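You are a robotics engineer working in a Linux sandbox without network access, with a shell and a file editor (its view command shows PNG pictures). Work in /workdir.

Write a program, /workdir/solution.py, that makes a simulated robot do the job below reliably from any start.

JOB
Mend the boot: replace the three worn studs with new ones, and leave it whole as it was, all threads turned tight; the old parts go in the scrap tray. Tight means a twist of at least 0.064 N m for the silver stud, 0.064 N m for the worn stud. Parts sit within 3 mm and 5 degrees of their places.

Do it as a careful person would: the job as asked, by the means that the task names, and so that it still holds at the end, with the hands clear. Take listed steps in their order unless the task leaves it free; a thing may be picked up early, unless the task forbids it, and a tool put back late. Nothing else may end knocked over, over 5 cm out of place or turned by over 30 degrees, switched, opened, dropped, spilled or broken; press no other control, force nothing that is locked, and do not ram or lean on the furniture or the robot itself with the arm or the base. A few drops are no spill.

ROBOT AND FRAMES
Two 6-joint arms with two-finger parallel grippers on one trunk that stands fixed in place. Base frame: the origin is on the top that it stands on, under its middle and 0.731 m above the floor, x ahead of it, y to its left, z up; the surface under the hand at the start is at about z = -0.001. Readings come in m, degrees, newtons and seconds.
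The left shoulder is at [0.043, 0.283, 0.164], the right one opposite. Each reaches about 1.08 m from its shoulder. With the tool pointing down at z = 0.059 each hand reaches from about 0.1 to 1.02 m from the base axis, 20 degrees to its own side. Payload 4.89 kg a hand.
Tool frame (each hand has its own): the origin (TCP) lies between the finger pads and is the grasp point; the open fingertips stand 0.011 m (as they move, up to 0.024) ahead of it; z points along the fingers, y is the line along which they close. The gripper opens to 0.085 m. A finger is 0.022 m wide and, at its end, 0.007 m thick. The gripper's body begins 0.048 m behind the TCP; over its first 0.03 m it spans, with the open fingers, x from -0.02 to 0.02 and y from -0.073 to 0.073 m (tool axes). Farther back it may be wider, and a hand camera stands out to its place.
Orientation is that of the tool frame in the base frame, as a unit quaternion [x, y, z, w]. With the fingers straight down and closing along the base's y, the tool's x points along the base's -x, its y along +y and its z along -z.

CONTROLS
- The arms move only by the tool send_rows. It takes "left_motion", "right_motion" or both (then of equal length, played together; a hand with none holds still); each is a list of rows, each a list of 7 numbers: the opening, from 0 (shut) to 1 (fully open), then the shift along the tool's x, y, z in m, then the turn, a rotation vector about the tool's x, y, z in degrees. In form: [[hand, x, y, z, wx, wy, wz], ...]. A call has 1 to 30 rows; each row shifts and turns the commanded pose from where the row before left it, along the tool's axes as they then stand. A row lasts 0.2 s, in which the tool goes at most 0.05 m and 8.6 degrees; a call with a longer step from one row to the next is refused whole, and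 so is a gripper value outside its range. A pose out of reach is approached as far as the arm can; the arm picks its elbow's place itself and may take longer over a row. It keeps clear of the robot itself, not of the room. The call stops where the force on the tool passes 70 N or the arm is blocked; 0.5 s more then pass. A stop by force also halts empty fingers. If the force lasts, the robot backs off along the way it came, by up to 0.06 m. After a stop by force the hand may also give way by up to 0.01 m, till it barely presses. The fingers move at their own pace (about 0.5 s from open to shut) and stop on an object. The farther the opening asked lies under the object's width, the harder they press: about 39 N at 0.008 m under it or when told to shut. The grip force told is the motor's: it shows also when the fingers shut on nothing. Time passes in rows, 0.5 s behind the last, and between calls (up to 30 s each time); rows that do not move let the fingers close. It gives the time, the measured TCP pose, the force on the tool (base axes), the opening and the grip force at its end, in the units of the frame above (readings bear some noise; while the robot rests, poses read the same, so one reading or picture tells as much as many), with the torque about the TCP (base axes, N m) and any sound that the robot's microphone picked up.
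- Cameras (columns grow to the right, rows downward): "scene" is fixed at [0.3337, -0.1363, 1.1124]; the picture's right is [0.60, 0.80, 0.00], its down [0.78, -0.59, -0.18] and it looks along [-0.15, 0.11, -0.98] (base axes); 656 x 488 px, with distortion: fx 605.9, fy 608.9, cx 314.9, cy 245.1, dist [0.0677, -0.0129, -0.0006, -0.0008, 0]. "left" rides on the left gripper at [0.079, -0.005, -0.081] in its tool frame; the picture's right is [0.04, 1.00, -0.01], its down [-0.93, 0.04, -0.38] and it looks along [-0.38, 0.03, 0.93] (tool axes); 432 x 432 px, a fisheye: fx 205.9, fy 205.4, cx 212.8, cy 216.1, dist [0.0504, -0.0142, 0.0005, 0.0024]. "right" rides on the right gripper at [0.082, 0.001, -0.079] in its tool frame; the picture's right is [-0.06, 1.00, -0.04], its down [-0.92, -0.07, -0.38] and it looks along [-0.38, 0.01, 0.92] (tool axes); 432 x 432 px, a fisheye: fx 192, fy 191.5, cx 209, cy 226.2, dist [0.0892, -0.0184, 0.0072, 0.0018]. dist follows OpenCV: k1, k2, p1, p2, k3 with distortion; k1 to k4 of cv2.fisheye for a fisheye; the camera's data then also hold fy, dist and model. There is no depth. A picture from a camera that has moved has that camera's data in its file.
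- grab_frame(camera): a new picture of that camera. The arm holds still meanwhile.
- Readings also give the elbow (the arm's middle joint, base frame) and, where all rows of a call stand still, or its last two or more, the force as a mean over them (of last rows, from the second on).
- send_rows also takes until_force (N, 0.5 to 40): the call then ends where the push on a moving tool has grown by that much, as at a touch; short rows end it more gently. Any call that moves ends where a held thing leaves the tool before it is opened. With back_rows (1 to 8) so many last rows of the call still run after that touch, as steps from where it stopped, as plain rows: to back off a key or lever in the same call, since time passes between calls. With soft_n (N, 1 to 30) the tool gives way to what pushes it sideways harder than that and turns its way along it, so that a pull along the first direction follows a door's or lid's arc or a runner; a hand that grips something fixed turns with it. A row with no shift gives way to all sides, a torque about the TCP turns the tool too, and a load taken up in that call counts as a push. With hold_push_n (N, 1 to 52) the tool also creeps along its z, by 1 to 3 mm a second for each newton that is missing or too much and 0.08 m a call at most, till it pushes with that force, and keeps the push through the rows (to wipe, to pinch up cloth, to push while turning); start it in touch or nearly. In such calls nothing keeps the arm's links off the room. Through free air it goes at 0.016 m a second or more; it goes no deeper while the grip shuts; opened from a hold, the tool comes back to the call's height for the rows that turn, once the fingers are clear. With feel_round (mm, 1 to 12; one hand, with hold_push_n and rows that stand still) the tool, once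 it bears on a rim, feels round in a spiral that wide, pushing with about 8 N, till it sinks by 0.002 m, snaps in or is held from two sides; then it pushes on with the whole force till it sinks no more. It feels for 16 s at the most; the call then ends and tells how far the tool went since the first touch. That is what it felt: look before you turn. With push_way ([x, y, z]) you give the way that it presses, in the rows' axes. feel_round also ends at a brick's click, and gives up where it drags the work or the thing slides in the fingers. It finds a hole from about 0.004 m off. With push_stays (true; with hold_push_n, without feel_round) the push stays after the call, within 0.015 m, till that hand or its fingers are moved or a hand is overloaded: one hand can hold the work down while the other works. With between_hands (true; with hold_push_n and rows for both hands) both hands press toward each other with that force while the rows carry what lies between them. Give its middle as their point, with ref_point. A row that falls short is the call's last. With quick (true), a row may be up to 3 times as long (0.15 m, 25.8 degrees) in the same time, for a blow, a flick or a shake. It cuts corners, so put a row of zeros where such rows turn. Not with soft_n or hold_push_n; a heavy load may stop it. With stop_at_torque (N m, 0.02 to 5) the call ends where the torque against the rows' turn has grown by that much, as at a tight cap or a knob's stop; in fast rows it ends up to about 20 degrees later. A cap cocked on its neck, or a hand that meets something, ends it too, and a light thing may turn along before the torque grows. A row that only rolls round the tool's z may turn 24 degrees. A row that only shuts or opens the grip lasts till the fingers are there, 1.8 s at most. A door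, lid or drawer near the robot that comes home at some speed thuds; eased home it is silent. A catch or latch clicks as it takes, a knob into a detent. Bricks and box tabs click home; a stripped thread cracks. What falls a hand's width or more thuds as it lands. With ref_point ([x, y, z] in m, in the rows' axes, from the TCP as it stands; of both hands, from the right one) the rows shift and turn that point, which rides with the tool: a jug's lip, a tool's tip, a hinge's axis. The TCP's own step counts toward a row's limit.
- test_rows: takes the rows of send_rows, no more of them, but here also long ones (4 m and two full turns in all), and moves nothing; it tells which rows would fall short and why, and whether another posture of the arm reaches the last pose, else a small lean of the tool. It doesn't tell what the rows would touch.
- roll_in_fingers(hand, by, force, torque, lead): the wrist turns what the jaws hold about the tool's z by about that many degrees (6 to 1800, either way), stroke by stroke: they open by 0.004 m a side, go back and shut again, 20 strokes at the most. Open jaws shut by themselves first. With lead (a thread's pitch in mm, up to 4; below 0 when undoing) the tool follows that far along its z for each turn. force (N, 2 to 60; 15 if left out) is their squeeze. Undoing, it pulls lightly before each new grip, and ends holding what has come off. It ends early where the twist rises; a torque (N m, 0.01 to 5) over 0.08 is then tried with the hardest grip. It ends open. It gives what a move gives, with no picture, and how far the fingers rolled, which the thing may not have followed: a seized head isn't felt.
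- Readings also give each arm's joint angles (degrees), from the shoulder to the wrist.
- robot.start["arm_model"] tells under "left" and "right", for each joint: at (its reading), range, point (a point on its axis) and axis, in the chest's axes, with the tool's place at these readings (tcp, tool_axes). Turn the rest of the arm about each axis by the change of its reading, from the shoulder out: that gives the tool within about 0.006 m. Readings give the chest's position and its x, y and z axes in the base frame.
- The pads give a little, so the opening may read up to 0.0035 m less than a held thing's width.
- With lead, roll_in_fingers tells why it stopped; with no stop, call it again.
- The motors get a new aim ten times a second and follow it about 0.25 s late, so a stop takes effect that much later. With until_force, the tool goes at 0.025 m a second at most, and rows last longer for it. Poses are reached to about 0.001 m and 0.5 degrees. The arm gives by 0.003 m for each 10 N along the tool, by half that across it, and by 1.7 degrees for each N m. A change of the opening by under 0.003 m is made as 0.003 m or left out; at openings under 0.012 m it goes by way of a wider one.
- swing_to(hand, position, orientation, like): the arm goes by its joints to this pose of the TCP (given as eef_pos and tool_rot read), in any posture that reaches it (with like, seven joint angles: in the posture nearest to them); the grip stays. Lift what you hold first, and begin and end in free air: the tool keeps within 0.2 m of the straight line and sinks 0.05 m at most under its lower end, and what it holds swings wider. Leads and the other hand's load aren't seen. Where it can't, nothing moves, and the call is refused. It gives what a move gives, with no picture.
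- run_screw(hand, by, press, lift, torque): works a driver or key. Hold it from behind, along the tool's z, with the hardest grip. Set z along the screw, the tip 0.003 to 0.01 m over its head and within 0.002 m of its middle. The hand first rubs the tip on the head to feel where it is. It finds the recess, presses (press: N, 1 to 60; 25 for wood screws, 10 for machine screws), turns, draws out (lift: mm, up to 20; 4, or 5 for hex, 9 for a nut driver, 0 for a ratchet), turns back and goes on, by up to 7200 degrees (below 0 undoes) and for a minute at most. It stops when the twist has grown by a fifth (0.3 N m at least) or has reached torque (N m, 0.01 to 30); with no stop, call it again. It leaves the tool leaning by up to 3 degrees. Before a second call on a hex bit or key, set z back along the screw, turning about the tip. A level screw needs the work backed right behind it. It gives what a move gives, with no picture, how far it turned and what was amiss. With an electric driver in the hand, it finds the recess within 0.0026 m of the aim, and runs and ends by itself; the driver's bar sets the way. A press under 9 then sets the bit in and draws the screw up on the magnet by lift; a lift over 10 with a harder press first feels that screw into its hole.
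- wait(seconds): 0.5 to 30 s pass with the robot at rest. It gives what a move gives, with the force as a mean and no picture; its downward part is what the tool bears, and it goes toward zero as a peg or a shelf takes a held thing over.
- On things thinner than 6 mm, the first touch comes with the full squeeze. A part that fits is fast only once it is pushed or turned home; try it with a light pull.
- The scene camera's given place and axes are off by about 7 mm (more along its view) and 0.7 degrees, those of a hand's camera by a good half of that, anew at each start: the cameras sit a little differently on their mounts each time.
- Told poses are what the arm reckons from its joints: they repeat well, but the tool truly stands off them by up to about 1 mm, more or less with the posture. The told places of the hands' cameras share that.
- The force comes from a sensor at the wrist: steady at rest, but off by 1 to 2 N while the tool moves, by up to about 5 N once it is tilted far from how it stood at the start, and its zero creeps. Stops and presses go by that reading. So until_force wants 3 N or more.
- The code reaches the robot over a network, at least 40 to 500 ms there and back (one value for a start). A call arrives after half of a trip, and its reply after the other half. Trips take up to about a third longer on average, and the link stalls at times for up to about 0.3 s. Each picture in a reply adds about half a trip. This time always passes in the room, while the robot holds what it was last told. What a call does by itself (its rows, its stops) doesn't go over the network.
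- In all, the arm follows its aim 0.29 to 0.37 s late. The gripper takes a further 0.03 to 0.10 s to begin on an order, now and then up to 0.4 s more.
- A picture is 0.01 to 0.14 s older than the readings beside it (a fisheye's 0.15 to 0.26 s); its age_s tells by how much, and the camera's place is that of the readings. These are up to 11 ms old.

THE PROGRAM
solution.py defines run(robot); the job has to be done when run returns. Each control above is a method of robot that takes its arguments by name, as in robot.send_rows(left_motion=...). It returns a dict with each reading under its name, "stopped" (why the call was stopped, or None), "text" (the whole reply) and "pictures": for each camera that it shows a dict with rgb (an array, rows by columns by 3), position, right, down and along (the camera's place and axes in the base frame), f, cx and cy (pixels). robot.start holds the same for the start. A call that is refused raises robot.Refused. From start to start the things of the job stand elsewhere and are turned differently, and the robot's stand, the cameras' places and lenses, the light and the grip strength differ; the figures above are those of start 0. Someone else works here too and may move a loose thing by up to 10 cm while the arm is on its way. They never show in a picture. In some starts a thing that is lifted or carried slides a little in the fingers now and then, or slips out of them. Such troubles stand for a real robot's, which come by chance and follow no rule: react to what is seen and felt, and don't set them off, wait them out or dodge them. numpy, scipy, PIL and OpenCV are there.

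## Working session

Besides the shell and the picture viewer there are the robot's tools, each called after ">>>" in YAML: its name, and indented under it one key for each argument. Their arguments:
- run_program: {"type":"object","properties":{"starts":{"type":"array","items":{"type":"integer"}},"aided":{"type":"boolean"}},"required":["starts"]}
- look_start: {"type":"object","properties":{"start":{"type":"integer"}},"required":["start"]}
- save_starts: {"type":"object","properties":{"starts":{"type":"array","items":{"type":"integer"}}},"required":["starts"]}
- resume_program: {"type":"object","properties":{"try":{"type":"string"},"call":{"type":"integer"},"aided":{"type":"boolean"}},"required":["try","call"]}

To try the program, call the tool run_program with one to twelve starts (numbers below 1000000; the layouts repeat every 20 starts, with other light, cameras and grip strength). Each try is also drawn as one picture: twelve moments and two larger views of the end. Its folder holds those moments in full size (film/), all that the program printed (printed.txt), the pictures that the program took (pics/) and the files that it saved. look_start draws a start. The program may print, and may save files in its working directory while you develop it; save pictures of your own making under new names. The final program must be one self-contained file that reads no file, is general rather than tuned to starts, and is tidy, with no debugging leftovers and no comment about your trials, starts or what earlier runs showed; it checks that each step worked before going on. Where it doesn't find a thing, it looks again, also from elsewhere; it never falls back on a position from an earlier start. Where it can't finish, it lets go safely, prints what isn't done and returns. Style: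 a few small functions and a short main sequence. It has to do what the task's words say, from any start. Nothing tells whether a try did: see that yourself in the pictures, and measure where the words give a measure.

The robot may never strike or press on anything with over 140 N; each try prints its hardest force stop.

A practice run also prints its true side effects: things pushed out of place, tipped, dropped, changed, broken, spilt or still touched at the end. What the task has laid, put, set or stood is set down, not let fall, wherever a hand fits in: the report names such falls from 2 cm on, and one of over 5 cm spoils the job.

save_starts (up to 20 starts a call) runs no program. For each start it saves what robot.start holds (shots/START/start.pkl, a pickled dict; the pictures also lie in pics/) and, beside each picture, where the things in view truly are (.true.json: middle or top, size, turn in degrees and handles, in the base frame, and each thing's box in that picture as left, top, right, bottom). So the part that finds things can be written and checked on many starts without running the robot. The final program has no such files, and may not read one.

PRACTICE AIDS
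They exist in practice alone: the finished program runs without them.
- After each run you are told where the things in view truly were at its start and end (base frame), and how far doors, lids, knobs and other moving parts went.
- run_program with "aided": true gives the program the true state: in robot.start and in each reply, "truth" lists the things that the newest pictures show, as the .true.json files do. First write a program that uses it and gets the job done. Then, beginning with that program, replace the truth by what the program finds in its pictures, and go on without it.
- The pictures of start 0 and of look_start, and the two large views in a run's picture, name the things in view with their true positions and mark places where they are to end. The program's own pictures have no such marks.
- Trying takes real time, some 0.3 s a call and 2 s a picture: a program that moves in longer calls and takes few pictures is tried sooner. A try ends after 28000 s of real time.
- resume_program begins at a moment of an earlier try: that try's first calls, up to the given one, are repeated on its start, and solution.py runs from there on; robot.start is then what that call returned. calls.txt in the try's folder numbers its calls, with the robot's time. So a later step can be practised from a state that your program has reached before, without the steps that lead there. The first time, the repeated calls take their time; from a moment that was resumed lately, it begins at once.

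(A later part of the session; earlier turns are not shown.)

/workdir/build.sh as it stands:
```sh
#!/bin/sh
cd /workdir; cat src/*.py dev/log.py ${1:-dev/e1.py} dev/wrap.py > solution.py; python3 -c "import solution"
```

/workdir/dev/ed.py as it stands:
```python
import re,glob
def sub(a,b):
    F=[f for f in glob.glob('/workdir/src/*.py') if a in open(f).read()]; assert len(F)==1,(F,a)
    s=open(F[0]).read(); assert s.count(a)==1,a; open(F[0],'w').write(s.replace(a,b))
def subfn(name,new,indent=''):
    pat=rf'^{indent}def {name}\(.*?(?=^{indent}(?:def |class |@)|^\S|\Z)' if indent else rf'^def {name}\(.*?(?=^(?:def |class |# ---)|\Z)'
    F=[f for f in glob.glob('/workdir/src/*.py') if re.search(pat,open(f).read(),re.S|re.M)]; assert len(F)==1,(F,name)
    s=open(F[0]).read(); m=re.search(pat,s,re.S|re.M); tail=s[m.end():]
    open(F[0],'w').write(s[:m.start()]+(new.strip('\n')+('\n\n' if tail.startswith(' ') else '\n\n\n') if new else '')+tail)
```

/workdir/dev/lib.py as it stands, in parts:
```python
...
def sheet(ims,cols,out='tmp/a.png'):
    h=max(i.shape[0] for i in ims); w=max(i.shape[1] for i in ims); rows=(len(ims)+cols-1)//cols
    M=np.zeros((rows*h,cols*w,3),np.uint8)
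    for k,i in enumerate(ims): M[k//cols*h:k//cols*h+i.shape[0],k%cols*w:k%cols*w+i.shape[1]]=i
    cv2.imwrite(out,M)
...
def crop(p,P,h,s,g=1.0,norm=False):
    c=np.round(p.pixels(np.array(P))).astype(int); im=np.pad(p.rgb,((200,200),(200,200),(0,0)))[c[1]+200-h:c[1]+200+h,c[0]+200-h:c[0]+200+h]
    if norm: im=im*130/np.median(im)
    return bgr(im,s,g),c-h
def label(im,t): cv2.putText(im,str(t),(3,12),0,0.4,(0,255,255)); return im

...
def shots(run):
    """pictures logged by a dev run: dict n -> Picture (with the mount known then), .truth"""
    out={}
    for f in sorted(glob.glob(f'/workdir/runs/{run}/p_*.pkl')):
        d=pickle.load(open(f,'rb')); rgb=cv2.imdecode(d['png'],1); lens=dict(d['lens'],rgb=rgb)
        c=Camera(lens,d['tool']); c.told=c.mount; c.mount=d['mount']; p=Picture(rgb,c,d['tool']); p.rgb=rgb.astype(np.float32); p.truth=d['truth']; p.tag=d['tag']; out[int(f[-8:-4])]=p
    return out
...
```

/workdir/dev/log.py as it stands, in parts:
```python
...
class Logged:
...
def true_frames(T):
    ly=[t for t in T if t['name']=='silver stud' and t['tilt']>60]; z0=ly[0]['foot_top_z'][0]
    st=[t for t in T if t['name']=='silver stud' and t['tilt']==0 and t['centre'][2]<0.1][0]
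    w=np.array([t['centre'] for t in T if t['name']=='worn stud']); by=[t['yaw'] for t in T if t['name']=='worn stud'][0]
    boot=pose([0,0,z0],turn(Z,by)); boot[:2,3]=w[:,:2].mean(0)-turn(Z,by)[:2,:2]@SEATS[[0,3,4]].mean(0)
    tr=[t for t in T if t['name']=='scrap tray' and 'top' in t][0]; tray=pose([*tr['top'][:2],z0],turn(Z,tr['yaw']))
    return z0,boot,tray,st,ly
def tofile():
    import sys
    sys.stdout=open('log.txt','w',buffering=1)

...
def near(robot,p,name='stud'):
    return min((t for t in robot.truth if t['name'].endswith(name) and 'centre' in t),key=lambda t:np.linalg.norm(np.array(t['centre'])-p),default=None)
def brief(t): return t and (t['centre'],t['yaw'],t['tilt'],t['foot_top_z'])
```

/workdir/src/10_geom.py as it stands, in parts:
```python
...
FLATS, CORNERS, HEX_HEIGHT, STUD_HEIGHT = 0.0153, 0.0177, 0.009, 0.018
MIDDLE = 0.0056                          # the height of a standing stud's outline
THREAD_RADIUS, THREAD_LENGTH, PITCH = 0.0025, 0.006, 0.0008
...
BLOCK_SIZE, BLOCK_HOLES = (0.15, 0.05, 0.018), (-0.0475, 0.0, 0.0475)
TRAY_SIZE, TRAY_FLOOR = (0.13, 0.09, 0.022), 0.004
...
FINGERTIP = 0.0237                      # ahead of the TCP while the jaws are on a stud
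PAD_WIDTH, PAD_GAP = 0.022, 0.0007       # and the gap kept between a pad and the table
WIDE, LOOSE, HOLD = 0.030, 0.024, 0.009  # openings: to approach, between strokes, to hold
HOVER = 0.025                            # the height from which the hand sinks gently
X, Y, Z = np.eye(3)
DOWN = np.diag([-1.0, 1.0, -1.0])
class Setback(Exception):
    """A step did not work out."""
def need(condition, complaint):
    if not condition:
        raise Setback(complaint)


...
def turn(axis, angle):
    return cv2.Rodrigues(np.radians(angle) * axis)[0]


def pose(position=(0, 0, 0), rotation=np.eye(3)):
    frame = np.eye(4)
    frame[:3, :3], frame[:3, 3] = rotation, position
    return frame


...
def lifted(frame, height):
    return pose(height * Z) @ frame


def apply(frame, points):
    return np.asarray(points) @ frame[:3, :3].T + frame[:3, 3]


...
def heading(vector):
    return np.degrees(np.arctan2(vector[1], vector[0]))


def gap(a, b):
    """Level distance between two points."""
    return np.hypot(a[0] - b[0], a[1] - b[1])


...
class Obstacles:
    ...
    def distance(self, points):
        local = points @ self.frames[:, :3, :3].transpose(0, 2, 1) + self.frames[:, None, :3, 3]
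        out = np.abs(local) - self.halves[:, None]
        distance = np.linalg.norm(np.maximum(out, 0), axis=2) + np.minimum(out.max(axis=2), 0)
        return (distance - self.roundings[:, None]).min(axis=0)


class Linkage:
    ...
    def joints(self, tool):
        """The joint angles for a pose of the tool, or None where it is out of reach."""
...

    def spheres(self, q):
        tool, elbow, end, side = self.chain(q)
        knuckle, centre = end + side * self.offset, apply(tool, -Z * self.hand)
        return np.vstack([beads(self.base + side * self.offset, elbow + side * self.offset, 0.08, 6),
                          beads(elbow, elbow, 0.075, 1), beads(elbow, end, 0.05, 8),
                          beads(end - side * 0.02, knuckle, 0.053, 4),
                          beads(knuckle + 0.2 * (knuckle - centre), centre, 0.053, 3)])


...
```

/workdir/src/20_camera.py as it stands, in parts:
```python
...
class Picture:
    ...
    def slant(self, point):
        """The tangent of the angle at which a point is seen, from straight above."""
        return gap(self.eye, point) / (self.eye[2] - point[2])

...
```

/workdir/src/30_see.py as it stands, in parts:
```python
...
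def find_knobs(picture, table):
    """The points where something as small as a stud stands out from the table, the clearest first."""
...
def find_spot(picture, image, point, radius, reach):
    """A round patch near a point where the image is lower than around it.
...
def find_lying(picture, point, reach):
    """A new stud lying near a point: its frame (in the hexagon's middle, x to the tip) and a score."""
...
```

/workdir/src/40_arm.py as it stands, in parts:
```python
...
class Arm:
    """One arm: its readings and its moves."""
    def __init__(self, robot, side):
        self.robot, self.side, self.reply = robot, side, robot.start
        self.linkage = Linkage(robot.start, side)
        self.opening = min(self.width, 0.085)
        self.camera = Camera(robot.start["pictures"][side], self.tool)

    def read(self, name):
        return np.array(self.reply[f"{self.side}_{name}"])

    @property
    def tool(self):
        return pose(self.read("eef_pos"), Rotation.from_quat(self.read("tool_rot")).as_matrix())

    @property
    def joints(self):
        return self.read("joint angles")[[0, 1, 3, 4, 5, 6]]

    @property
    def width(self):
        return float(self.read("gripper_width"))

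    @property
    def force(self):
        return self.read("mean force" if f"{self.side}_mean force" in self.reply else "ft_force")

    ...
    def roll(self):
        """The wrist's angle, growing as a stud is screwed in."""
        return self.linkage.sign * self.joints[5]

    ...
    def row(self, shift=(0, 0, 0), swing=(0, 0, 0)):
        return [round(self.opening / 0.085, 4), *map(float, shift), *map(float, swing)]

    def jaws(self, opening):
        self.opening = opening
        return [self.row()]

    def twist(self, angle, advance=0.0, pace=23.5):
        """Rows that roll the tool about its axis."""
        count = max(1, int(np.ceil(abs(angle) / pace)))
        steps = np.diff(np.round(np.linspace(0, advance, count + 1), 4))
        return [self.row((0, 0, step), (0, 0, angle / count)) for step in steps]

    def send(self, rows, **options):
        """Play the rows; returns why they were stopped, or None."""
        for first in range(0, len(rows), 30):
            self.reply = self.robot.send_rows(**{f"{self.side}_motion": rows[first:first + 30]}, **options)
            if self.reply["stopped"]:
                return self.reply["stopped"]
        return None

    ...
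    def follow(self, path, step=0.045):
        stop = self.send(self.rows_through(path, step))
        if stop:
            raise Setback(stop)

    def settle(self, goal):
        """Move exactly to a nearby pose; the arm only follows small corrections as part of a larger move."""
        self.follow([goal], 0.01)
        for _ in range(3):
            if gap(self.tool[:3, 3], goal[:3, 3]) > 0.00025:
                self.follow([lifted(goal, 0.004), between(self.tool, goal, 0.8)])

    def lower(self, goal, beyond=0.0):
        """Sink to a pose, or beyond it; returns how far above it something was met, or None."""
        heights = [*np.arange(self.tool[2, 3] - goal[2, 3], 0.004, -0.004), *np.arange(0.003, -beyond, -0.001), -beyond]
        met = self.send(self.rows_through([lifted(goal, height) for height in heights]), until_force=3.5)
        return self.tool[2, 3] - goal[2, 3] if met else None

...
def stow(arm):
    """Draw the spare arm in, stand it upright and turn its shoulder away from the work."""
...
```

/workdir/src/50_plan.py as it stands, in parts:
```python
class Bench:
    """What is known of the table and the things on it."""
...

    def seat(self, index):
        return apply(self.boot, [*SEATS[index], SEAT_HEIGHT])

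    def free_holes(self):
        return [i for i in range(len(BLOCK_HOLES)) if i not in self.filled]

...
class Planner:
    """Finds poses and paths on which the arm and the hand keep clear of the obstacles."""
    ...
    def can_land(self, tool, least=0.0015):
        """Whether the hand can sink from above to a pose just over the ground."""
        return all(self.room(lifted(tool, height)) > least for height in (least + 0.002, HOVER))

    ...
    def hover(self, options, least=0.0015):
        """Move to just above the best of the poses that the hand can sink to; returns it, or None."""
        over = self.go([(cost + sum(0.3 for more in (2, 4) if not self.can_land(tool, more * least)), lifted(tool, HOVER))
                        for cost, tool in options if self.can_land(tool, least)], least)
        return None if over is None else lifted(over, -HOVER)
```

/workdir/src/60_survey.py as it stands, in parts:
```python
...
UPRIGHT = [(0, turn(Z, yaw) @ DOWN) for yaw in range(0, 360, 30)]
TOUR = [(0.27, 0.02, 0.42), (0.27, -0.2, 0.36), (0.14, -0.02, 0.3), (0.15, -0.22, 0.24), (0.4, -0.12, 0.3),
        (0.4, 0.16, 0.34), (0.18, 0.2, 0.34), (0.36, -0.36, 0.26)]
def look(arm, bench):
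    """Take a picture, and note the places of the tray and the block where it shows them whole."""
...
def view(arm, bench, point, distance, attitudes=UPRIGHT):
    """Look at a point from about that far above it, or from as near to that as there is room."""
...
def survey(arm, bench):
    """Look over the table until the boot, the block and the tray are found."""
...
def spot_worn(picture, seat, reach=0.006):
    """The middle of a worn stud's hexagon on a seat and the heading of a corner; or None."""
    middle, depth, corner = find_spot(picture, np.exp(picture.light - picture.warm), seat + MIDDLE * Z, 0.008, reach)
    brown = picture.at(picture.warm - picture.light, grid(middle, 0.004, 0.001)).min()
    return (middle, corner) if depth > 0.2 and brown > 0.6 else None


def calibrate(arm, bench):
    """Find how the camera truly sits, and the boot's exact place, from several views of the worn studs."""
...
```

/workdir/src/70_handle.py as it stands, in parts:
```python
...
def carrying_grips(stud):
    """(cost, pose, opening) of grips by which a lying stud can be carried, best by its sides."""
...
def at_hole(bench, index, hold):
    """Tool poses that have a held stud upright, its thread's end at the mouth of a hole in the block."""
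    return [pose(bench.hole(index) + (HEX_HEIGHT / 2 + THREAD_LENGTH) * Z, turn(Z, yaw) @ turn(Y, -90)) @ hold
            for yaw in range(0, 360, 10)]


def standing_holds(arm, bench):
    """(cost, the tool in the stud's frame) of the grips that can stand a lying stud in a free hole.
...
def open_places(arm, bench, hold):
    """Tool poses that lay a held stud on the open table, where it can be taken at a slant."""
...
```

```bash
cd /workdir && cat >> src/60_survey.py <<'E'
def knobs(picture, bench):
    """The points of a picture where a stud may lie, leaving out what is known to stand there."""
    obstacles = bench.obstacles()
    return [point for point in find_knobs(picture, bench.height)
            if obstacles.distance(np.linspace(point + 0.003 * Z, picture.eye, 60)).min() > 0.003]


def examine(arm, bench, point):
    """The frame of a stud that lies near a point, seen from straight above; or None."""
    bench.forget(point)
    for _ in range(3):
        picture = view(arm, bench, point, 0.13)
        point = next((knob for knob in knobs(picture, bench) if gap(knob, point) < 0.015), point)
        stud, score = find_lying(picture, point, 0.009)
        print('  examine', stud[:3, 3], round(heading(stud[:3, 0])), round(score, 2), round(picture.slant(stud[:3, 3]), 2))  # DEBUG
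        point = stud[:3, 3]
        if score < 0.45 or picture.slant(point) < 0.07:
            break
    if score < 0.53:
        return None
    bench.forget(point)
    bench.loose.append(point)
    return stud


def search(arm, bench, count):
    """Look over the table until that many loose studs are known."""
    refuted = []
    for x, y, height in TOUR[1:] + TOUR[:1]:
        if len(bench.loose) >= count:
            break
        for point in knobs(view(arm, bench, np.array([x, y, 0]), height), bench)[:3]:
            if len(bench.loose) < count and all(gap(point, other) > 0.015 for other in refuted + bench.loose):
                if examine(arm, bench, point) is None:
                    refuted.append(point)


def inspect_block(arm, bench):
    """Note the block's exact place and which of its holes are filled."""
    picture = view(arm, bench, bench.hole(1), 0.2)
    depths = [find_spot(picture, picture.warm, bench.hole(i) + MIDDLE * Z, 0.008, 0.005)[1] for i in range(len(BLOCK_HOLES))]
    print('  block', np.round(depths, 2))  # DEBUG
    bench.filled = {i for i, depth in enumerate(depths) if depth > 0.25}


E
cat >> src/70_handle.py <<'E'
def withdraw(arm):
    """Let go and lift the hand clear."""
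    arm.send(arm.jaws(max(LOOSE, arm.width + 0.004)))
    arm.follow([lifted(arm.tool, HOVER)], 0.01)


def pick_lying(arm, bench, stud, grips, opening):
    """Pick up a lying stud by the best of some grips; returns the tool in the stud's frame, or None if none fits."""
    arm.send(arm.jaws(opening))
    grip = Planner(arm, bench, opening, stud[:3, 3]).hover(grips)
    if grip is None:
        return None
    arm.settle(lifted(grip, 0.019))
    height = arm.lower(grip, 0.004)
    print('  pick', np.degrees(np.arccos(-grip[2, 2])).round(), 'yaw', round(heading(stud[:3, :3].T @ grip[:3, 1]) - 90), 'touch', height)  # DEBUG
    need(height is not None and height < 0.004, "the fingers did not come down beside the stud")
    arm.follow([lifted(arm.tool, 0.003), lifted(grip, height + PAD_GAP)])
    arm.send([row for step in np.arange(opening - 0.004, HOLD, -0.0035) for row in arm.jaws(step)] + arm.jaws(0))
    need(arm.holding, "the stud was missed")
    rise = (CORNERS - FLATS) / 2 * (arm.width < 0.0165)  # the hexagon rolls on to a corner in the grip
    hold = np.linalg.inv(lifted(stud, rise)) @ arm.tool
    hold[:3, 3] += grip[:3, 1] @ (grip - arm.tool)[:3, 3] * hold[:3, 1]
    print('  width', arm.width)  # DEBUG
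    arm.follow([lifted(arm.tool, HOVER)], 0.01)
    need(arm.holding, "the stud slipped away")
    bench.forget(stud[:3, 3])
    return hold


def bring_out(arm, bench, stud):
    """Carry a lying stud out of a tight corner and lay it on the open table."""
    for cost, grip, opening in sorted(carrying_grips(stud), key=lambda grip: grip[0]):
        if Planner(arm, bench, opening, stud[:3, 3]).can_land(grip):
            hold = pick_lying(arm, bench, stud, [(cost, grip)], opening)
            if hold is not None:
                break
    else:
        raise Setback("a stud lies where the fingers do not fit")
    place = Planner(arm, bench, WIDE).hover(open_places(arm, bench, hold))
    need(place is not None, "there is no free place on the table")
    need(arm.lower(place, 0.005) is not None, "the table was not felt")
    bench.loose.append((place @ np.linalg.inv(hold))[:3, 3])
    withdraw(arm)


def stand_in_block(arm, bench, hold):
    """Stand the held stud in a free hole of the block."""
    planner = Planner(arm, bench, LOOSE)
    back = pose(-0.025 * Z)
    tool = planner.hover([(0, tool @ back) for i in bench.free_holes() for tool in at_hole(bench, i, hold)
                          if planner.can_land(tool, 0.005)], 0.005)
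    need(tool is not None, "no hole of the block can be reached")
    tool = tool @ np.linalg.inv(back)
    index = min(bench.free_holes(), key=lambda i: gap(bench.hole(i), apply(tool, FINGERTIP * Z)))
    picture = arm.look()
    hole, depth, _ = find_spot(picture, np.exp(picture.light), bench.hole(index), 0.0028, 0.006)
    print('  hole', hole - bench.hole(index), round(depth, 2))  # DEBUG
    need(depth > 0.15, "the hole in the block was not seen")
    tool = pose(hole - bench.hole(index)) @ tool
    arm.follow([lifted(tool, 0.012)], 0.015)
    arm.settle(lifted(tool, 0.004))
    height = arm.lower(tool, 0.008)
    print('  met', height)  # DEBUG
    if height is not None and height > -0.002:
        arm.send([arm.row()] * 3, hold_push_n=4, feel_round=3, push_way=(-arm.tool[2, :3]).round(4).tolist())
    print('  sunk', (arm.tool - tool)[:3, 3] @ turn(Z, heading(tool[:3, 2])))  # DEBUG
    need(arm.tool[2, 3] < tool[2, 3] - 0.002, "the stud did not find the hole in the block")
    withdraw(arm)
    bench.filled.add(index)


def stand_up(arm, bench):
    """Stand one of the lying new studs in the block."""
    for _ in range(4):
        stud = examine(arm, bench, bench.loose[-1])
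        need(stud is not None, "a new stud is no longer where it lay")
        hold = pick_lying(arm, bench, stud, [(cost, stud @ hold) for cost, hold in standing_holds(arm, bench)], LOOSE)
        if hold is not None:
            return stand_in_block(arm, bench, hold)
        bring_out(arm, bench, stud)
    raise Setback("a new stud could not be stood up")


E
cat > src/80_screw.py <<'E'
# ---------------------------------------------------------------- screwing

def take_upright(arm, bench, foot, corner, roll):
    """Grip an upright stud by two flats, with the wrist as near to an angle as its hexagon allows."""
    arm.send(arm.jaws(LOOSE))
    tools = [pose(foot + GRIP_HEIGHT * Z, turn(Z, corner + yaw) @ DOWN) for yaw in range(0, 360, 60)]
    grip = Planner(arm, bench, LOOSE, foot).hover([(abs(arm.linkage.roll(tool) - roll) / 30, tool) for tool in tools], 0.001)
    need(grip is not None, "a stud cannot be reached")
    arm.settle(lifted(grip, 0.019))
    need(arm.lower(grip) is None, "the fingers did not come down beside the stud")
    arm.settle(grip)
    arm.send(arm.jaws(HOLD) + arm.rest())
    need(arm.holding, "the stud was missed")


def screw(arm, angle, pace=23.5, **options):
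    """Turn the held stud along its thread; returns why that was stopped, or None."""
    return arm.send(arm.twist(angle, angle / 360 * PITCH, pace), **options)


def regrip(arm, roll):
    """Let go of a mounted stud and take it again with the wrist near an angle."""
    stop = arm.send(arm.jaws(LOOSE) + arm.twist(60 * int((roll - arm.roll) / 60)) + arm.rest() + arm.jaws(HOLD) + arm.rest())
    need(not stop and arm.holding, "the stud was lost between two strokes")


def threaded(arm, unloaded):
    """Whether the held stud resists a light pull."""
    arm.send([arm.row(-PULL * Z)] + arm.rest(3))
    fast = arm.force[2] < unloaded - 3
    if fast:
        arm.send([arm.row(PULL * Z)])
    return fast


def unscrew(arm, bench, index):
    """Turn a worn stud out and lift it off the boot."""
    seat = bench.seat(index)
    found = spot_worn(view(arm, bench, seat, 0.15), seat)
    need(found, "the worn stud was not seen on its seat")
    take_upright(arm, bench, found[0] - MIDDLE * Z, found[1], ROLL_LIMIT)
    unloaded = arm.unloaded
    for _ in range(12):
        need(not screw(arm, -ROLL_LIMIT - arm.roll), "the worn stud would not turn")
        if not threaded(arm, unloaded):
            arm.follow([lifted(arm.tool, HOVER)], 0.01)
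            return need(arm.holding, "the worn stud slipped away")
        regrip(arm, ROLL_LIMIT)
    raise Setback("the worn stud would not come out")


def discard(arm, bench, spot):
    """Set the held stud down in the scrap tray."""
    view(arm, bench, bench.tray[:3, 3], 0.22)
    floor = apply(bench.tray, [spot, 0, TRAY_FLOOR + GRIP_HEIGHT + THREAD_LENGTH])
    place = Planner(arm, bench, LOOSE).hover([(0, pose(floor, axes)) for _, axes in UPRIGHT], 0.003)
    need(place is not None, "the tray cannot be reached")
    height = arm.lower(place, 0.006)
    print('  tray', height)  # DEBUG
    withdraw(arm)


def take_new(arm, bench):
    """Take a new stud out of the block."""
    index = min(bench.filled)
    picture = view(arm, bench, bench.hole(index), 0.15)
    middle, depth, corner = find_spot(picture, picture.warm, bench.hole(index) + MIDDLE * Z, 0.008, 0.006)
    print('  new', middle - bench.hole(index), round(depth, 2))  # DEBUG
    need(depth > 0.25, "the new stud was not seen in the block")
    take_upright(arm, bench, middle - MIDDLE * Z, corner, -ROLL_LIMIT)
    arm.follow([lifted(arm.tool, HOVER)], 0.006)
    bench.filled.remove(index)


def start_thread(arm, bench, index):
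    """Set the held stud into an empty seat and turn it until its thread has taken."""
    picture = view(arm, bench, bench.seat(index), 0.15)
    hole, depth, _ = find_spot(picture, np.exp(picture.light), bench.seat(index), 0.0028, 0.005)
    print('  seat', hole - bench.seat(index), round(depth, 2))  # DEBUG
    tools = [pose(hole + (GRIP_HEIGHT + THREAD_LENGTH) * Z, turn(Z, yaw) @ DOWN) for yaw in range(0, 360, 10)]
    mouth = Planner(arm, bench, LOOSE, hole).hover([(abs(arm.linkage.roll(tool) + ROLL_LIMIT) / 30, tool) for tool in tools], 0.001)
    need(mouth is not None, "the seat cannot be reached")
    arm.settle(lifted(mouth, 0.004))
    print('  mouth', arm.lower(mouth, 0.004))  # DEBUG
    unloaded = arm.unloaded
    arm.send(arm.rest(5), hold_push_n=4)
    print('  pushed', (arm.tool - mouth)[:3, 3])  # DEBUG
    arm.send(arm.twist(ROLL_LIMIT - arm.roll), hold_push_n=4)
    print('  turned', (arm.tool - mouth)[:3, 3])  # DEBUG
    need(threaded(arm, unloaded), "the thread did not take")


def tighten(arm, free_turns):
    """Turn the held stud home: briskly for some turns, then slowly until the twist is high enough."""
    for _ in range(16):
        if arm.roll > ROLL_LIMIT - 60:
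            regrip(arm, -ROLL_LIMIT)
        angle = ROLL_LIMIT - arm.roll
        free_turns -= angle / 360
        if screw(arm, angle, 23.5 if free_turns > 0 else 11, stop_at_torque=0.06):
            screw(arm, min(40, ROLL_LIMIT + 5 - arm.roll), 2, stop_at_torque=0.12)
            arm.send(arm.rest())
            print('  twist', arm.twisting, free_turns)  # DEBUG
            if arm.twisting > 0.14:
                return withdraw(arm)
    raise Setback("a stud would not come tight")


E
python3 - <<'E'
exec(open('dev/ed.py').read())
sub('''    def seat(self, index):''','''    def forget(self, point):
        self.loose = [other for other in self.loose if gap(other, point) > 0.012]

    def seat(self, index):''')
sub('''    def spheres(self, q):''','''    def roll(self, tool):
        """The wrist's angle in a pose, growing as a stud is screwed in; infinite out of reach."""
        q = self.joints(tool)
        return np.inf if q is None else self.sign * q[5]

    def spheres(self, q):''')
sub('''    def jaws(self, opening):''','''    def rest(self, count=2):
        return [self.row()] * count

    def jaws(self, opening):''')
sub('''    @property
    def holding(self):''','''    @property
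    def twisting(self):
        """The torque against screwing in."""
        return self.read("wrist_torque")[2]

    @property
    def holding(self):''')
sub('''        heights = [*np.arange''','''        self.unloaded = self.force[2]
        heights = [*np.arange''')
sub("        self.opening = min(self.width, 0.085)\n","        self.opening, self.unloaded = min(self.width, 0.085), 0.0\n")
sub('''X, Y, Z = np.eye(3)''','''GRIP_HEIGHT = 0.025                      # of the TCP over an upright stud's underside
PULL = 0.0025                            # a light pull, as the arm's give
ROLL_LIMIT = 165
X, Y, Z = np.eye(3)''')
E
cat > dev/e1.py <<'E'
def run(robot):
    robot=Logged(robot,False); tofile()
    z0,boot,tray,st,ly=true_frames(robot.truth)
    r=Arm(robot,'right'); a=Arm(robot,'left')
    a.jaws(WIDE); a.follow([pose([0.4,max(a.tool[1,3],0.1),0.33],DOWN)])
    stow(r); b=Bench(r)
    survey(a,b); worn=calibrate(a,b); print(worn,'boot err',(b.boot-boot)[:3,3],'z0',z0,[brief(t) for t in ly])
    robot.verbose=True
    inspect_block(a,b); search(a,b,2)
    for k in range(2):
        try:
            stand_up(a,b); inspect_block(a,b); print('STOOD',[brief(near(robot,b.hole(i))) for i in b.filled],brief(near(robot,b.hole(1),'block')))
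        except Setback as e:
            print('SETBACK',e); a.look(); print(brief(near(robot,a.tool[:3,3]))); withdraw(a)
    print('real',time.time()-robot.t0)
E
./build.sh
```

```text
(no output)
```

>>> run_program:
  starts: [2,0,6,18]
  aided: true

```text
start 2: the program ran to its end; ended at 198 s after 102 calls; force stops 0; side effects: none; picture: runs/021_start2/film.png
truly, at the start (base frame, m): silver stud middle [0.137, -0.179, 0.006], turned 25.0 degrees; silver stud middle [0.272, 0.164, 0.152], turned -91.0 degrees; silver stud middle [0.221, 0.038, 0.152], turned -91.0 degrees; silver stud middle [0.196, -0.208, 0.023], turned -155.0 degrees; silver stud middle [0.257, -0.276, 0.006], turned 9.0 degrees; silver stud middle [0.27, -0.022, 0.152], turned -91.0 degrees; worn stud middle [0.231, 0.164, 0.152], turned -91.0 degrees; worn stud middle [0.279, 0.037, 0.152], turned -91.0 degrees; worn stud middle [0.224, -0.022, 0.152], turned -91.0 degrees; scrap tray top [0.302, -0.155, 0.003], turned -85.0 degrees; rugby boot middle [0.251, 0.066, 0.072], turned -91.0 degrees
truly, at the end (base frame, m): silver stud middle [0.23, -0.143, 0.024], turned 25.0 degrees; silver stud middle [0.21, -0.204, 0.023], turned -157.0 degrees; silver stud middle [0.155, -0.143, 0.006], turned 129.0 degrees; scrap tray top [0.302, -0.155, 0.003], turned -85.0 degrees; stud block middle [0.21, -0.204, 0.008], turned -91.0 degrees; scrap tray middle [0.302, -0.155, 0.01], turned -85.0 degrees; rugby boot middle [0.251, 0.066, 0.072], turned -91.0 degrees

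start 0: the program ran to its end; ended at 228 s after 120 calls; force stops 0; side effects: none; picture: runs/021_start0/film.png
truly, at the start (base frame, m): silver stud middle [0.16, -0.243, 0.006], turned -74.0 degrees; silver stud middle [0.302, 0.173, 0.152], turned -87.0 degrees; silver stud middle [0.258, 0.045, 0.152], turned -87.0 degrees; silver stud middle [0.248, -0.186, 0.023], turned -38.0 degrees; silver stud middle [0.154, -0.125, 0.006], turned -16.0 degrees; silver stud middle [0.31, -0.013, 0.152], turned -87.0 degrees; worn stud middle [0.261, 0.171, 0.152], turned -87.0 degrees; worn stud middle [0.316, 0.047, 0.152], turned -87.0 degrees; worn stud middle [0.264, -0.015, 0.152], turned -87.0 degrees; scrap tray top [0.386, -0.136, 0.003], turned -119.0 degrees; rugby boot middle [0.286, 0.074, 0.072], turned -87.0 degrees
truly, at the end (base frame, m): silver stud middle [0.21, -0.126, 0.006], turned 119.0 degrees; silver stud middle [0.302, 0.173, 0.152], turned -87.0 degrees; silver stud middle [0.258, 0.045, 0.152], turned -87.0 degrees; silver stud middle [0.255, -0.185, 0.023], turned -39.0 degrees; silver stud middle [0.266, -0.138, 0.023], turned -155.0 degrees; silver stud middle [0.31, -0.013, 0.152], turned -87.0 degrees; worn stud middle [0.261, 0.171, 0.152], turned -87.0 degrees; worn stud middle [0.316, 0.047, 0.152], turned -87.0 degrees; scrap tray top [0.386, -0.136, 0.003], turned -119.0 degrees; stud block middle [0.255, -0.186, 0.008], turned -103.0 degrees; scrap tray middle [0.386, -0.136, 0.01], turned -119.0 degrees; rugby boot middle [0.286, 0.074, 0.072], turned -87.0 degrees

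start 6: the program ran to its end; ended at 223 s after 130 calls; force stops 0; side effects: none; picture: runs/021_start6/film.png
truly, at the start (base frame, m): silver stud middle [0.119, -0.007, 0.006], turned -16.0 degrees; silver stud middle [0.283, 0.17, 0.151], turned -95.0 degrees; silver stud middle [0.224, 0.049, 0.151], turned -95.0 degrees; silver stud middle [0.187, -0.181, 0.022], turned -10.0 degrees; silver stud middle [0.123, -0.243, 0.006], turned 151.0 degrees; silver stud middle [0.268, -0.015, 0.151], turned -95.0 degrees; worn stud middle [0.243, 0.174, 0.151], turned -95.0 degrees; worn stud middle [0.282, 0.044, 0.151], turned -95.0 degrees; worn stud middle [0.222, -0.011, 0.151], turned -95.0 degrees; scrap tray top [0.314, -0.206, 0.002], turned -84.0 degrees; rugby boot middle [0.255, 0.074, 0.072], turned -95.0 degrees; scrap tray middle [0.314, -0.206, 0.009], turned -84.0 degrees
truly, at the end (base frame, m): silver stud middle [0.193, -0.233, 0.024], turned -65.0 degrees; silver stud middle [0.283, 0.17, 0.151], turned -95.0 degrees; silver stud middle [0.224, 0.049, 0.151], turned -95.0 degrees; silver stud middle [0.188, -0.182, 0.022], turned -10.0 degrees; silver stud middle [0.268, -0.015, 0.151], turned -95.0 degrees; worn stud middle [0.243, 0.174, 0.151], turned -95.0 degrees; worn stud middle [0.282, 0.044, 0.151], turned -95.0 degrees; worn stud middle [0.222, -0.011, 0.151], turned -95.0 degrees; scrap tray top [0.314, -0.206, 0.002], turned -84.0 degrees; stud block middle [0.188, -0.182, 0.007], turned -105.0 degrees; scrap tray middle [0.314, -0.206, 0.009], turned -84.0 degrees; rugby boot middle [0.255, 0.074, 0.072], turned -95.0 degrees

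start 18: the program ran to its end; ended at 212 s after 108 calls; force stops 0; side effects: none; picture: runs/021_start18/film.png
truly, at the start (base frame, m): silver stud middle [0.204, -0.312, 0.0], turned 155.0 degrees; silver stud middle [0.308, 0.192, 0.145], turned -98.0 degrees; silver stud middle [0.241, 0.074, 0.145], turned -98.0 degrees; silver stud middle [0.186, -0.158, 0.016], turned -171.0 degrees; silver stud middle [0.133, 0.029, 0.0], turned 178.0 degrees; silver stud middle [0.281, 0.008, 0.145], turned -98.0 degrees; worn stud middle [0.268, 0.198, 0.145], turned -98.0 degrees; worn stud middle [0.299, 0.066, 0.145], turned -98.0 degrees; worn stud middle [0.236, 0.014, 0.145], turned -98.0 degrees; scrap tray top [0.326, -0.139, -0.004], turned -103.0 degrees
truly, at the end (base frame, m): silver stud middle [0.204, -0.312, 0.0], turned 155.0 degrees; silver stud middle [0.308, 0.192, 0.145], turned -98.0 degrees; silver stud middle [0.241, 0.074, 0.145], turned -98.0 degrees; silver stud middle [0.189, -0.16, 0.016], turned -169.0 degrees; silver stud middle [0.211, -0.206, 0.022], turned -24.0 degrees; silver stud middle [0.281, 0.008, 0.145], turned -98.0 degrees; worn stud middle [0.268, 0.198, 0.145], turned -98.0 degrees; worn stud middle [0.299, 0.066, 0.145], turned -98.0 degrees; worn stud middle [0.236, 0.014, 0.145], turned -98.0 degrees; scrap tray top [0.326, -0.139, -0.004], turned -103.0 degrees; stud block middle [0.189, -0.16, 0.001], turned -60.0 degrees; scrap tray middle [0.326, -0.139, 0.003], turned -103.0 degrees; rugby boot middle [0.274, 0.098, 0.066], turned -98.0 degrees
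```

```bash
cd /workdir && sed -n '/boot err/,$p' runs/021_start2/log.txt | cut -c1-330
```

```text
[0, 3, 4] boot err [ 0.     -0.0002 -0.0007] z0 -0.001 [([0.137, -0.179, 0.006], 25.0, 90, [-0.001, 0.014]), ([0.257, -0.276, 0.006], 9.0, 90, [-0.001, 0.014])]
  #40 t=69.1/50 l10  p=[0.2361, -0.1463, 0.1314] F=[0.2, 0.0, 0.1] Tz=0.02 w=0.0299 gf=0.0 j6=119.6
  #42 picture inspect_block
  block [0.   0.45 0.  ]
  #43 t=73.0/53 l8  p=[0.3092, -0.1284, 0.279] F=[0.06, 0.35, 0.05] Tz=-0.02 w=0.0304 gf=0.0 j6=112.7
  #45 picture search
  #46 t=77.9/57 l13  p=[0.3389, -0.2742, 0.0544] F=[0.48, -0.5, 0.03] Tz=0.0 w=0.0304 gf=0.1 j6=58.0
  #48 picture examine/search
  examine [ 0.2551 -0.2758  0.0059] 10 0.67 0.03
  #49 t=83.6/61 l16  p=[0.1358, -0.2602, 0.0544] F=[0.0, -0.4, 0.1] Tz=0.01 w=0.0299 gf=0.0 j6=-17.9
  #51 picture examine/search
  examine [ 0.1352 -0.1797  0.0059] 24 0.66 0.01
  #52 t=87.1/64 l5  p=[0.1375, -0.2605, 0.0542] F=[-0.02, -0.2, 0.1] Tz=0.0 w=0.0304 gf=0.1 j6=-17.5
  #54 picture examine/stand_up
  examine [ 0.1352 -0.1795  0.0059] 25 0.68 0.0
  #55 t=89.8/66 l1  p=[0.1375, -0.2605, 0.0541] F=[0.02, -0.16, 0.32] Tz=0.02 w=0.024 gf=0.0 j6=-17.6
  #56 t=93.6/68 l15  p=[0.148, -0.1742, 0.0504] F=[0.1, -0.4, 0.7] Tz=-0.03 w=0.024 gf=0.0 j6=-99.7
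  #57 t=94.5/69 l1  p=[0.1478, -0.1731, 0.0442] F=[-0.1, -0.5, 0.6] Tz=-0.01 w=0.024 gf=0.0 j6=-99.7
  #58 t=95.7/69 l2  p=[0.1479, -0.174, 0.0434] F=[-0.3, -0.8, 0.7] Tz=-0.04 w=0.024 gf=0.0 j6=-99.8
  #59 t=96.9/70 l2  p=[0.1479, -0.174, 0.0436] F=[-0.1, -0.7, 0.7] Tz=-0.05 w=0.024 gf=0.0 j6=-99.6
  #60 t=98.0/71 l2  p=[0.1474, -0.1732, 0.0443] F=[-0.3, -0.8, 0.5] Tz=-0.06 w=0.024 gf=0.1 j6=-99.6
  #61 t=100.8/72 l12 {'until_force': 3.5} p=[0.1476, -0.1736, 0.0248] F=[-0.2, -0.6, 1.6] Tz=-0.04 w=0.0245 gf=0.0 j6=-99.7 STOP
  pick 30.0 yaw -180 touch -0.00018334630761742896
  #62 t=102.0/73 l2  p=[0.1475, -0.1739, 0.0254] F=[0.0, -1.2, 0.6] Tz=-0.09 w=0.0245 gf=0.0 j6=-99.6
  #63 t=104.2/75 l5  p=[0.1475, -0.1739, 0.0253] F=[-0.08, -0.87, 0.63] Tz=-0.06 w=0.0177 gf=36.3 j6=-99.6
  width 0.0177
  #64 t=105.5/76 l3  p=[0.1475, -0.1734, 0.0504] F=[0.1, -0.8, 0.3] Tz=-0.07 w=0.0177 gf=35.8 j6=-99.6
  #65 t=110.6/80 l21  p=[0.1588, -0.175, 0.078] F=[0.0, -0.6, -0.3] Tz=0.1 w=0.0177 gf=36.2 j6=-58.7
  #67 picture stand_in_block/stand_up
  hole [-0.0029  0.005   0.    ] 0.52
  #68 t=113.2/83 l3  p=[0.1758, -0.1622, 0.0524] F=[-0.6, -0.5, -0.6] Tz=0.05 w=0.0177 gf=36.3 j6=-60.7
  #69 t=114.2/84 l1  p=[0.1758, -0.1622, 0.0442] F=[-0.1, -0.3, -0.6] Tz=0.09 w=0.0177 gf=36.0 j6=-61.3
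  #70 t=116.1/86 l12 {'until_force': 3.5} p=[0.176, -0.1622, 0.0406] F=[0.1, -0.4, 0.2] Tz=0.09 w=0.0177 gf=35.8 j6=-60.7 STOP
  met 0.00029932118323709733
  #71 t=133.5/104 l3 {'hold_push_n': 4, 'feel_round': 3, 'push_way': [-0.8689, -0.0041, 0.495]} p=[0.1758, -0.1653, 0.0408] F=[-0.22, -0.25, 2.96] Tz=0.09 w=0.0177 gf=35.7 j6=-61.2 >> the left tool went since the first touch: [0.0, -0.003, -0.0001]
  sunk [-0.0012 -0.003   0.0005]
SETBACK the stud did not find the hole in the block
  #73 picture 
([0.194, -0.159, 0.029], -160.0, 0, [0.016, 0.041])
  #74 t=136.3/108 l1  p=[0.1757, -0.1654, 0.0408] F=[-0.19, -0.38, -0.49] Tz=0.06 w=0.024 gf=0.0 j6=-61.4
  #75 t=137.7/108 l3  p=[0.1757, -0.165, 0.065] F=[-0.2, -0.4, -1.2] Tz=0.06 w=0.024 gf=0.1 j6=-60.7
  #76 t=141.9/111 l16  p=[0.186, -0.3181, 0.0545] F=[0.1, -0.5, 0.5] Tz=0.02 w=0.024 gf=0.0 j6=-80.1
  #78 picture examine/stand_up
  examine [ 0.2554 -0.2764  0.0059] 6 0.69 0.01
  #79 t=144.4/113 l1  p=[0.186, -0.318, 0.0545] F=[0.21, -0.28, 0.65] Tz=0.02 w=0.024 gf=0.1 j6=-80.1
  #80 t=147.4/115 l11  p=[0.2684, -0.2752, 0.0498] F=[0.0, -0.9, 0.9] Tz=-0.06 w=0.024 gf=0.1 j6=-123.5
  #81 t=148.4/116 l1  p=[0.2695, -0.2752, 0.0439] F=[-0.4, -0.8, 0.9] Tz=-0.05 w=0.024 gf=0.0 j6=-123.6
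  #82 t=149.6/116 l2  p=[0.2695, -0.2747, 0.0444] F=[0.0, -0.6, 0.5] Tz=-0.03 w=0.024 gf=0.0 j6=-123.7
  #83 t=150.7/117 l2  p=[0.2693, -0.2747, 0.0438] F=[-0.2, -1.1, 0.6] Tz=-0.08 w=0.024 gf=0.2 j6=-123.7
  #84 t=153.5/119 l12 {'until_force': 3.5} p=[0.2694, -0.2753, 0.0248] F=[-0.4, -0.9, 1.3] Tz=-0.06 w=0.024 gf=0.2 j6=-123.9 STOP
  pick 30.0 yaw -180 touch -0.00018334630761742896
  #85 t=154.7/119 l2  p=[0.2686, -0.2746, 0.0253] F=[-0.1, -1.4, 0.4] Tz=-0.1 w=0.024 gf=0.1 j6=-123.3
  #86 t=156.5/121 l5  p=[0.2685, -0.2747, 0.0249] F=[-0.05, -1.3, 0.28] Tz=-0.09 w=0.0177 gf=31.3 j6=-123.4
  width 0.0177
  #87 t=157.8/122 l3  p=[0.2683, -0.2744, 0.0507] F=[-0.1, -0.8, -0.3] Tz=-0.07 w=0.0177 gf=31.0 j6=-123.4
  #88 t=162.9/127 l21  p=[0.1571, -0.1784, 0.077] F=[-0.7, -0.5, -0.7] Tz=0.08 w=0.0177 gf=31.1 j6=-58.4
  #90 picture stand_in_block/stand_up
  hole [-0.0036  0.0048  0.    ] 0.29
  #91 t=165.5/130 l3  p=[0.1727, -0.1678, 0.0567] F=[-2.7, -2.3, 11.6] Tz=0.1 w=0.0177 gf=31.0 j6=-60.2
  #92 t=166.8/132 l2  p=[0.1747, -0.1647, 0.0394] F=[-0.7, -0.6, -0.6] Tz=0.06 w=0.0177 gf=31.2 j6=-61.7
  #93 t=168.0/133 l2  p=[0.1734, -0.1661, 0.0429] F=[-0.5, -0.6, -0.9] Tz=0.07 w=0.0177 gf=31.5 j6=-61.2
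  #94 t=169.1/134 l2  p=[0.1737, -0.166, 0.0434] F=[-0.6, -0.5, -1.1] Tz=0.05 w=0.0177 gf=31.4 j6=-61.2
  #95 t=170.3/135 l2  p=[0.1737, -0.1667, 0.0442] F=[-0.6, -0.2, -0.7] Tz=0.04 w=0.0177 gf=31.2 j6=-61.2
  #96 t=172.9/138 l13 {'until_force': 3.5} p=[0.1735, -0.166, 0.0381] F=[-0.8, -0.6, -0.2] Tz=0.07 w=0.0177 gf=31.6 j6=-60.0 STOP
  met -0.0018220732027187866
  #97 t=190.3/166 l3 {'hold_push_n': 4, 'feel_round': 3, 'push_way': [-0.87, -0.0066, 0.493]} p=[0.1764, -0.1659, 0.0378] F=[-0.67, -0.42, 2.92] Tz=0.05 w=0.0177 gf=30.8 j6=-60.9 >> the left tool went since the first touch: [0.0028, 0.0001, -0.0001]
  sunk [ 0.0028 -0.0005 -0.0021]
  #98 t=191.9/169 l1  p=[0.1764, -0.1659, 0.0378] F=[-0.52, -0.2, -0.46] Tz=0.02 w=0.0245 gf=0.0 j6=-61.0
  #99 t=193.2/170 l3  p=[0.1774, -0.1656, 0.0618] F=[-0.4, -0.6, -1.7] Tz=0.09 w=0.0245 gf=0.0 j6=-60.5
  #100 t=197.1/173 l14  p=[0.1149, -0.2146, 0.1355] F=[-0.05, 0.07, -0.57] Tz=-0.01 w=0.024 gf=0.0 j6=-107.3
  #102 picture inspect_block
  block [0.   0.39 0.  ]
STOOD [([0.21, -0.204, 0.023], -157.0, 0, [0.011, 0.035])] ([0.21, -0.204, 0.008], -91.0, 0, [-0.001, 0.017])
real 174.27492141723633
```

```bash
cd /workdir && cat > tmp/v.py <<'E'
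exec(open('dev/lib.py').read())
P=shots(sys.argv[1]); ns=[int(x) for x in sys.argv[2:]] or list(P)
for n in P:
    b=[t for t in P[n].truth or [] if t['name']=='stud block']
    if b and n>38: print(n,P[n].tag,brief(b[0]))
sheet([label(crop(P[n],apply(P[n].tool,[0.01,0,0.03]),70,3,0.7)[0],f'{n} {P[n].tag}') for n in ns],4)
E
python3 tmp/v.py 021_start2 67 73 90 102; for s in 0 6 18; do sed -n '/boot err/,$p' runs/021_start$s/log.txt | grep -v '^  #.*j6=[-0-9.]*\( STOP\)\?$' | grep -v picture | cut -c1-300; done
```

```text
39 calibrate ([0.196, -0.208, 0.008], -90.0, 0, [-0.001, 0.017])
42 inspect_block ([0.196, -0.208, 0.008], -90.0, 0, [-0.001, 0.017])
45 search ([0.196, -0.208, 0.008], -90.0, 0, [-0.001, 0.017])
48 examine/search ([0.196, -0.208, 0.008], -90.0, 0, [-0.001, 0.017])
51 examine/search ([0.196, -0.208, 0.008], -90.0, 0, [-0.001, 0.017])
54 examine/stand_up ([0.196, -0.208, 0.008], -90.0, 0, [-0.001, 0.017])
67 stand_in_block/stand_up ([0.196, -0.208, 0.008], -90.0, 0, [-0.001, 0.017])
73  ([0.196, -0.211, 0.008], -90.0, 0, [-0.001, 0.017])
78 examine/stand_up ([0.196, -0.211, 0.008], -90.0, 0, [-0.001, 0.017])
90 stand_in_block/stand_up ([0.196, -0.211, 0.008], -90.0, 0, [-0.001, 0.017])
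102 inspect_block ([0.21, -0.204, 0.008], -91.0, 0, [-0.001, 0.017])
[0, 3, 4] boot err [ 0.0002 -0.0006 -0.0003] z0 -0.001 [([0.16, -0.243, 0.006], -74.0, 90, [-0.001, 0.014]), ([0.154, -0.125, 0.006], -16.0, 90, [-0.001, 0.014])]
  block [0.   0.47 0.  ]
  examine [ 0.1528 -0.1252  0.0064] -16 0.68 0.01
  examine [ 0.1601 -0.2424  0.0064] -74 0.74 0.02
  examine [ 0.1601 -0.2426  0.0064] -74 0.75 0.0
  pick 0.0 yaw 0 touch -0.00020172235973292887
  width 0.0177
  examine [ 0.1599 -0.2598  0.0064] -60 0.73 0.0
  pick 30.0 yaw -180 touch -0.00022652442942412698
  width 0.0177
  hole [ 0.0016  0.0036 -0.    ] 0.54
  met 0.00027344407382300095
  #89 t=165.3/124 l3 {'hold_push_n': 4, 'feel_round': 3, 'push_way': [-0.8689, 0.0017, 0.495]} p=[0.2429, -0.1432, 0.0412] F=[-0.14, -2.05, 3.87] Tz=0.37 w=0.0177 gf=35.9 j6=-72.5 >> the left tool went since the first touch: [0.0031, 0.0, 0.0]
  sunk [ 0.0026 -0.0011  0.0002]
SETBACK the stud did not find the hole in the block
([0.261, -0.136, 0.029], -161.0, 0, [0.016, 0.041])
  examine [ 0.1527 -0.1252  0.0064] -17 0.71 0.01
  pick 30.0 yaw -180 touch -2.6524429424128193e-05
  width 0.0177
  hole [0.0016 0.0038 0.    ] 0.29
  met 0.00023964668583401072
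  #115 t=220.3/182 l3 {'hold_push_n': 4, 'feel_round': 3, 'push_way': [-0.8663, -0.0022, 0.4995]} p=[0.2466, -0.1436, 0.0382] F=[-0.07, -2.1, 3.81] Tz=0.33 w=0.0177 gf=37.4 j6=-69.8 >> the left tool went since the first touch: [0.0017, 0.0012, -0.0038]
  sunk [ 0.0018  0.0007 -0.0037]
  block [0.   0.43 0.43]
STOOD [([0.255, -0.185, 0.023], -39.0, 0, [0.011, 0.035]), ([0.266, -0.138, 0.023], -155.0, 0, [0.011, 0.035])] ([0.255, -0.186, 0.008], -103.0, 0, [-0.001, 0.017])
real 189.0503385066986
[0, 3, 4] boot err [-0.0006 -0.0004 -0.0011] z0 -0.002 [([0.119, -0.007, 0.006], -16.0, 90, [-0.002, 0.013]), ([0.123, -0.243, 0.006], 151.0, 90, [-0.002, 0.013])]
  block [0.   0.44 0.  ]
  examine [ 0.1238 -0.244   0.0045] 154 0.66 0.07
  examine [ 0.1167 -0.0062  0.0045] -19 0.66 0.04
  examine [ 0.1163 -0.0064  0.0045] -21 0.61 0.01
  pick 15.0 yaw 60 touch 0.00018260174849104444
  width 0.0215
  examine [ 0.1    -0.1096  0.0045] -47 0.7 0.0
  pick 30.0 yaw -180 touch 0.000797251257978495
  width 0.0175
  hole [-0.0019  0.0053  0.    ] 0.27
  met 0.000688008152487922
  #92 t=165.3/131 l3 {'hold_push_n': 4, 'feel_round': 3, 'push_way': [-0.8638, -0.0025, 0.5038]} p=[0.1532, -0.2224, 0.0396] F=[0.51, 1.45, 3.72] Tz=-0.15 w=0.0175 gf=28.7 j6=-94.5 >> the left tool went since the first touch: [0.0027, -0.0004, -0.0001]
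  sunk [ 0.0022 -0.0007  0.0004]
SETBACK the stud did not find the hole in the block
([0.172, -0.223, 0.028], 179.0, 1, [0.016, 0.04])
  examine [ 0.124  -0.2439  0.0045] 150 0.72 0.0
  pick 0.0 yaw -180 touch 0.0005220533276696915
  width 0.0175
  examine [ 0.0995 -0.2306  0.0045] -177 0.69 0.01
  pick 30.0 yaw -180 touch 0.0005972512579784928
  #126 t=219.7/173 l5  p=[0.0857, -0.2304, 0.0247] F=[-0.53, 1.18, 2.17] Tz=-0.03 w=0.0 gf=33.7 j6=89.1 STOP >> stopped in row 5 (left hand): the held thing left the tool; the commanded pose is now the measured one
SETBACK the stud was missed
([0.119, -0.226, 0.006], -150.0, 90, [-0.002, 0.013])
real 176.1205701828003
[0, 3, 4] boot err [-0.0003 -0.0004  0.0002] z0 -0.008 [([0.204, -0.312, 0.0], 155.0, 90, [-0.008, 0.007]), ([0.133, 0.029, 0.0], 178.0, 90, [-0.008, 0.007])]
  block [0.   0.49 0.  ]
  examine [ 0.2056 -0.3133 -0.0002] 157 0.67 0.04
  examine [ 0.1347  0.0294 -0.0002] 175 0.64 0.05
  examine [ 0.1346  0.0292 -0.0002] 179 0.64 0.0
  pick 0.0 yaw 60 touch -0.000782351344601237
  width 0.0213
  examine [ 0.1318  0.1358 -0.0002] -161 0.61 0.05
  pick 30.0 yaw -180 touch -0.0005071534142924369
  width 0.0177
  hole [ 0.0011 -0.0061 -0.    ] 0.19
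  met 0.0014499245394003074
  #92 t=189.7/147 l3 {'hold_push_n': 4, 'feel_round': 3, 'push_way': [-0.8645, 0.0027, 0.5026]} p=[0.2325, -0.2024, 0.0357] F=[-1.67, -0.42, 5.58] Tz=-0.07 w=0.0156 gf=43.9 j6=36.2 >> the left tool went since the first touch: [0.0028, -0.0001, -0.0001]
  sunk [-0.0033  0.0012  0.0012]
SETBACK the stud did not find the hole in the block
([0.211, -0.206, 0.022], -24.0, 4, [0.01, 0.035])
  examine [ 0.2059 -0.3132 -0.0002] 157 0.69 0.01
  #104 t=208.1/164 l12 {'until_force': 3.5} p=[0.193, -0.3081, 0.0295] F=[-1.5, -0.3, -1.2] Tz=0.11 w=0.024 gf=0.1 j6=49.9 >> left hand out of reach, approached as far as the arm can: row 4 (row 4: the arm would meet the robot's body; short by 0.004 m and 0.0 degrees)
  pick 30.0 yaw -180 touch None
SETBACK the fingers did not come down beside the stud
([0.204, -0.312, 0.0], 155.0, 90, [-0.008, 0.007])
real 167.18607234954834
```

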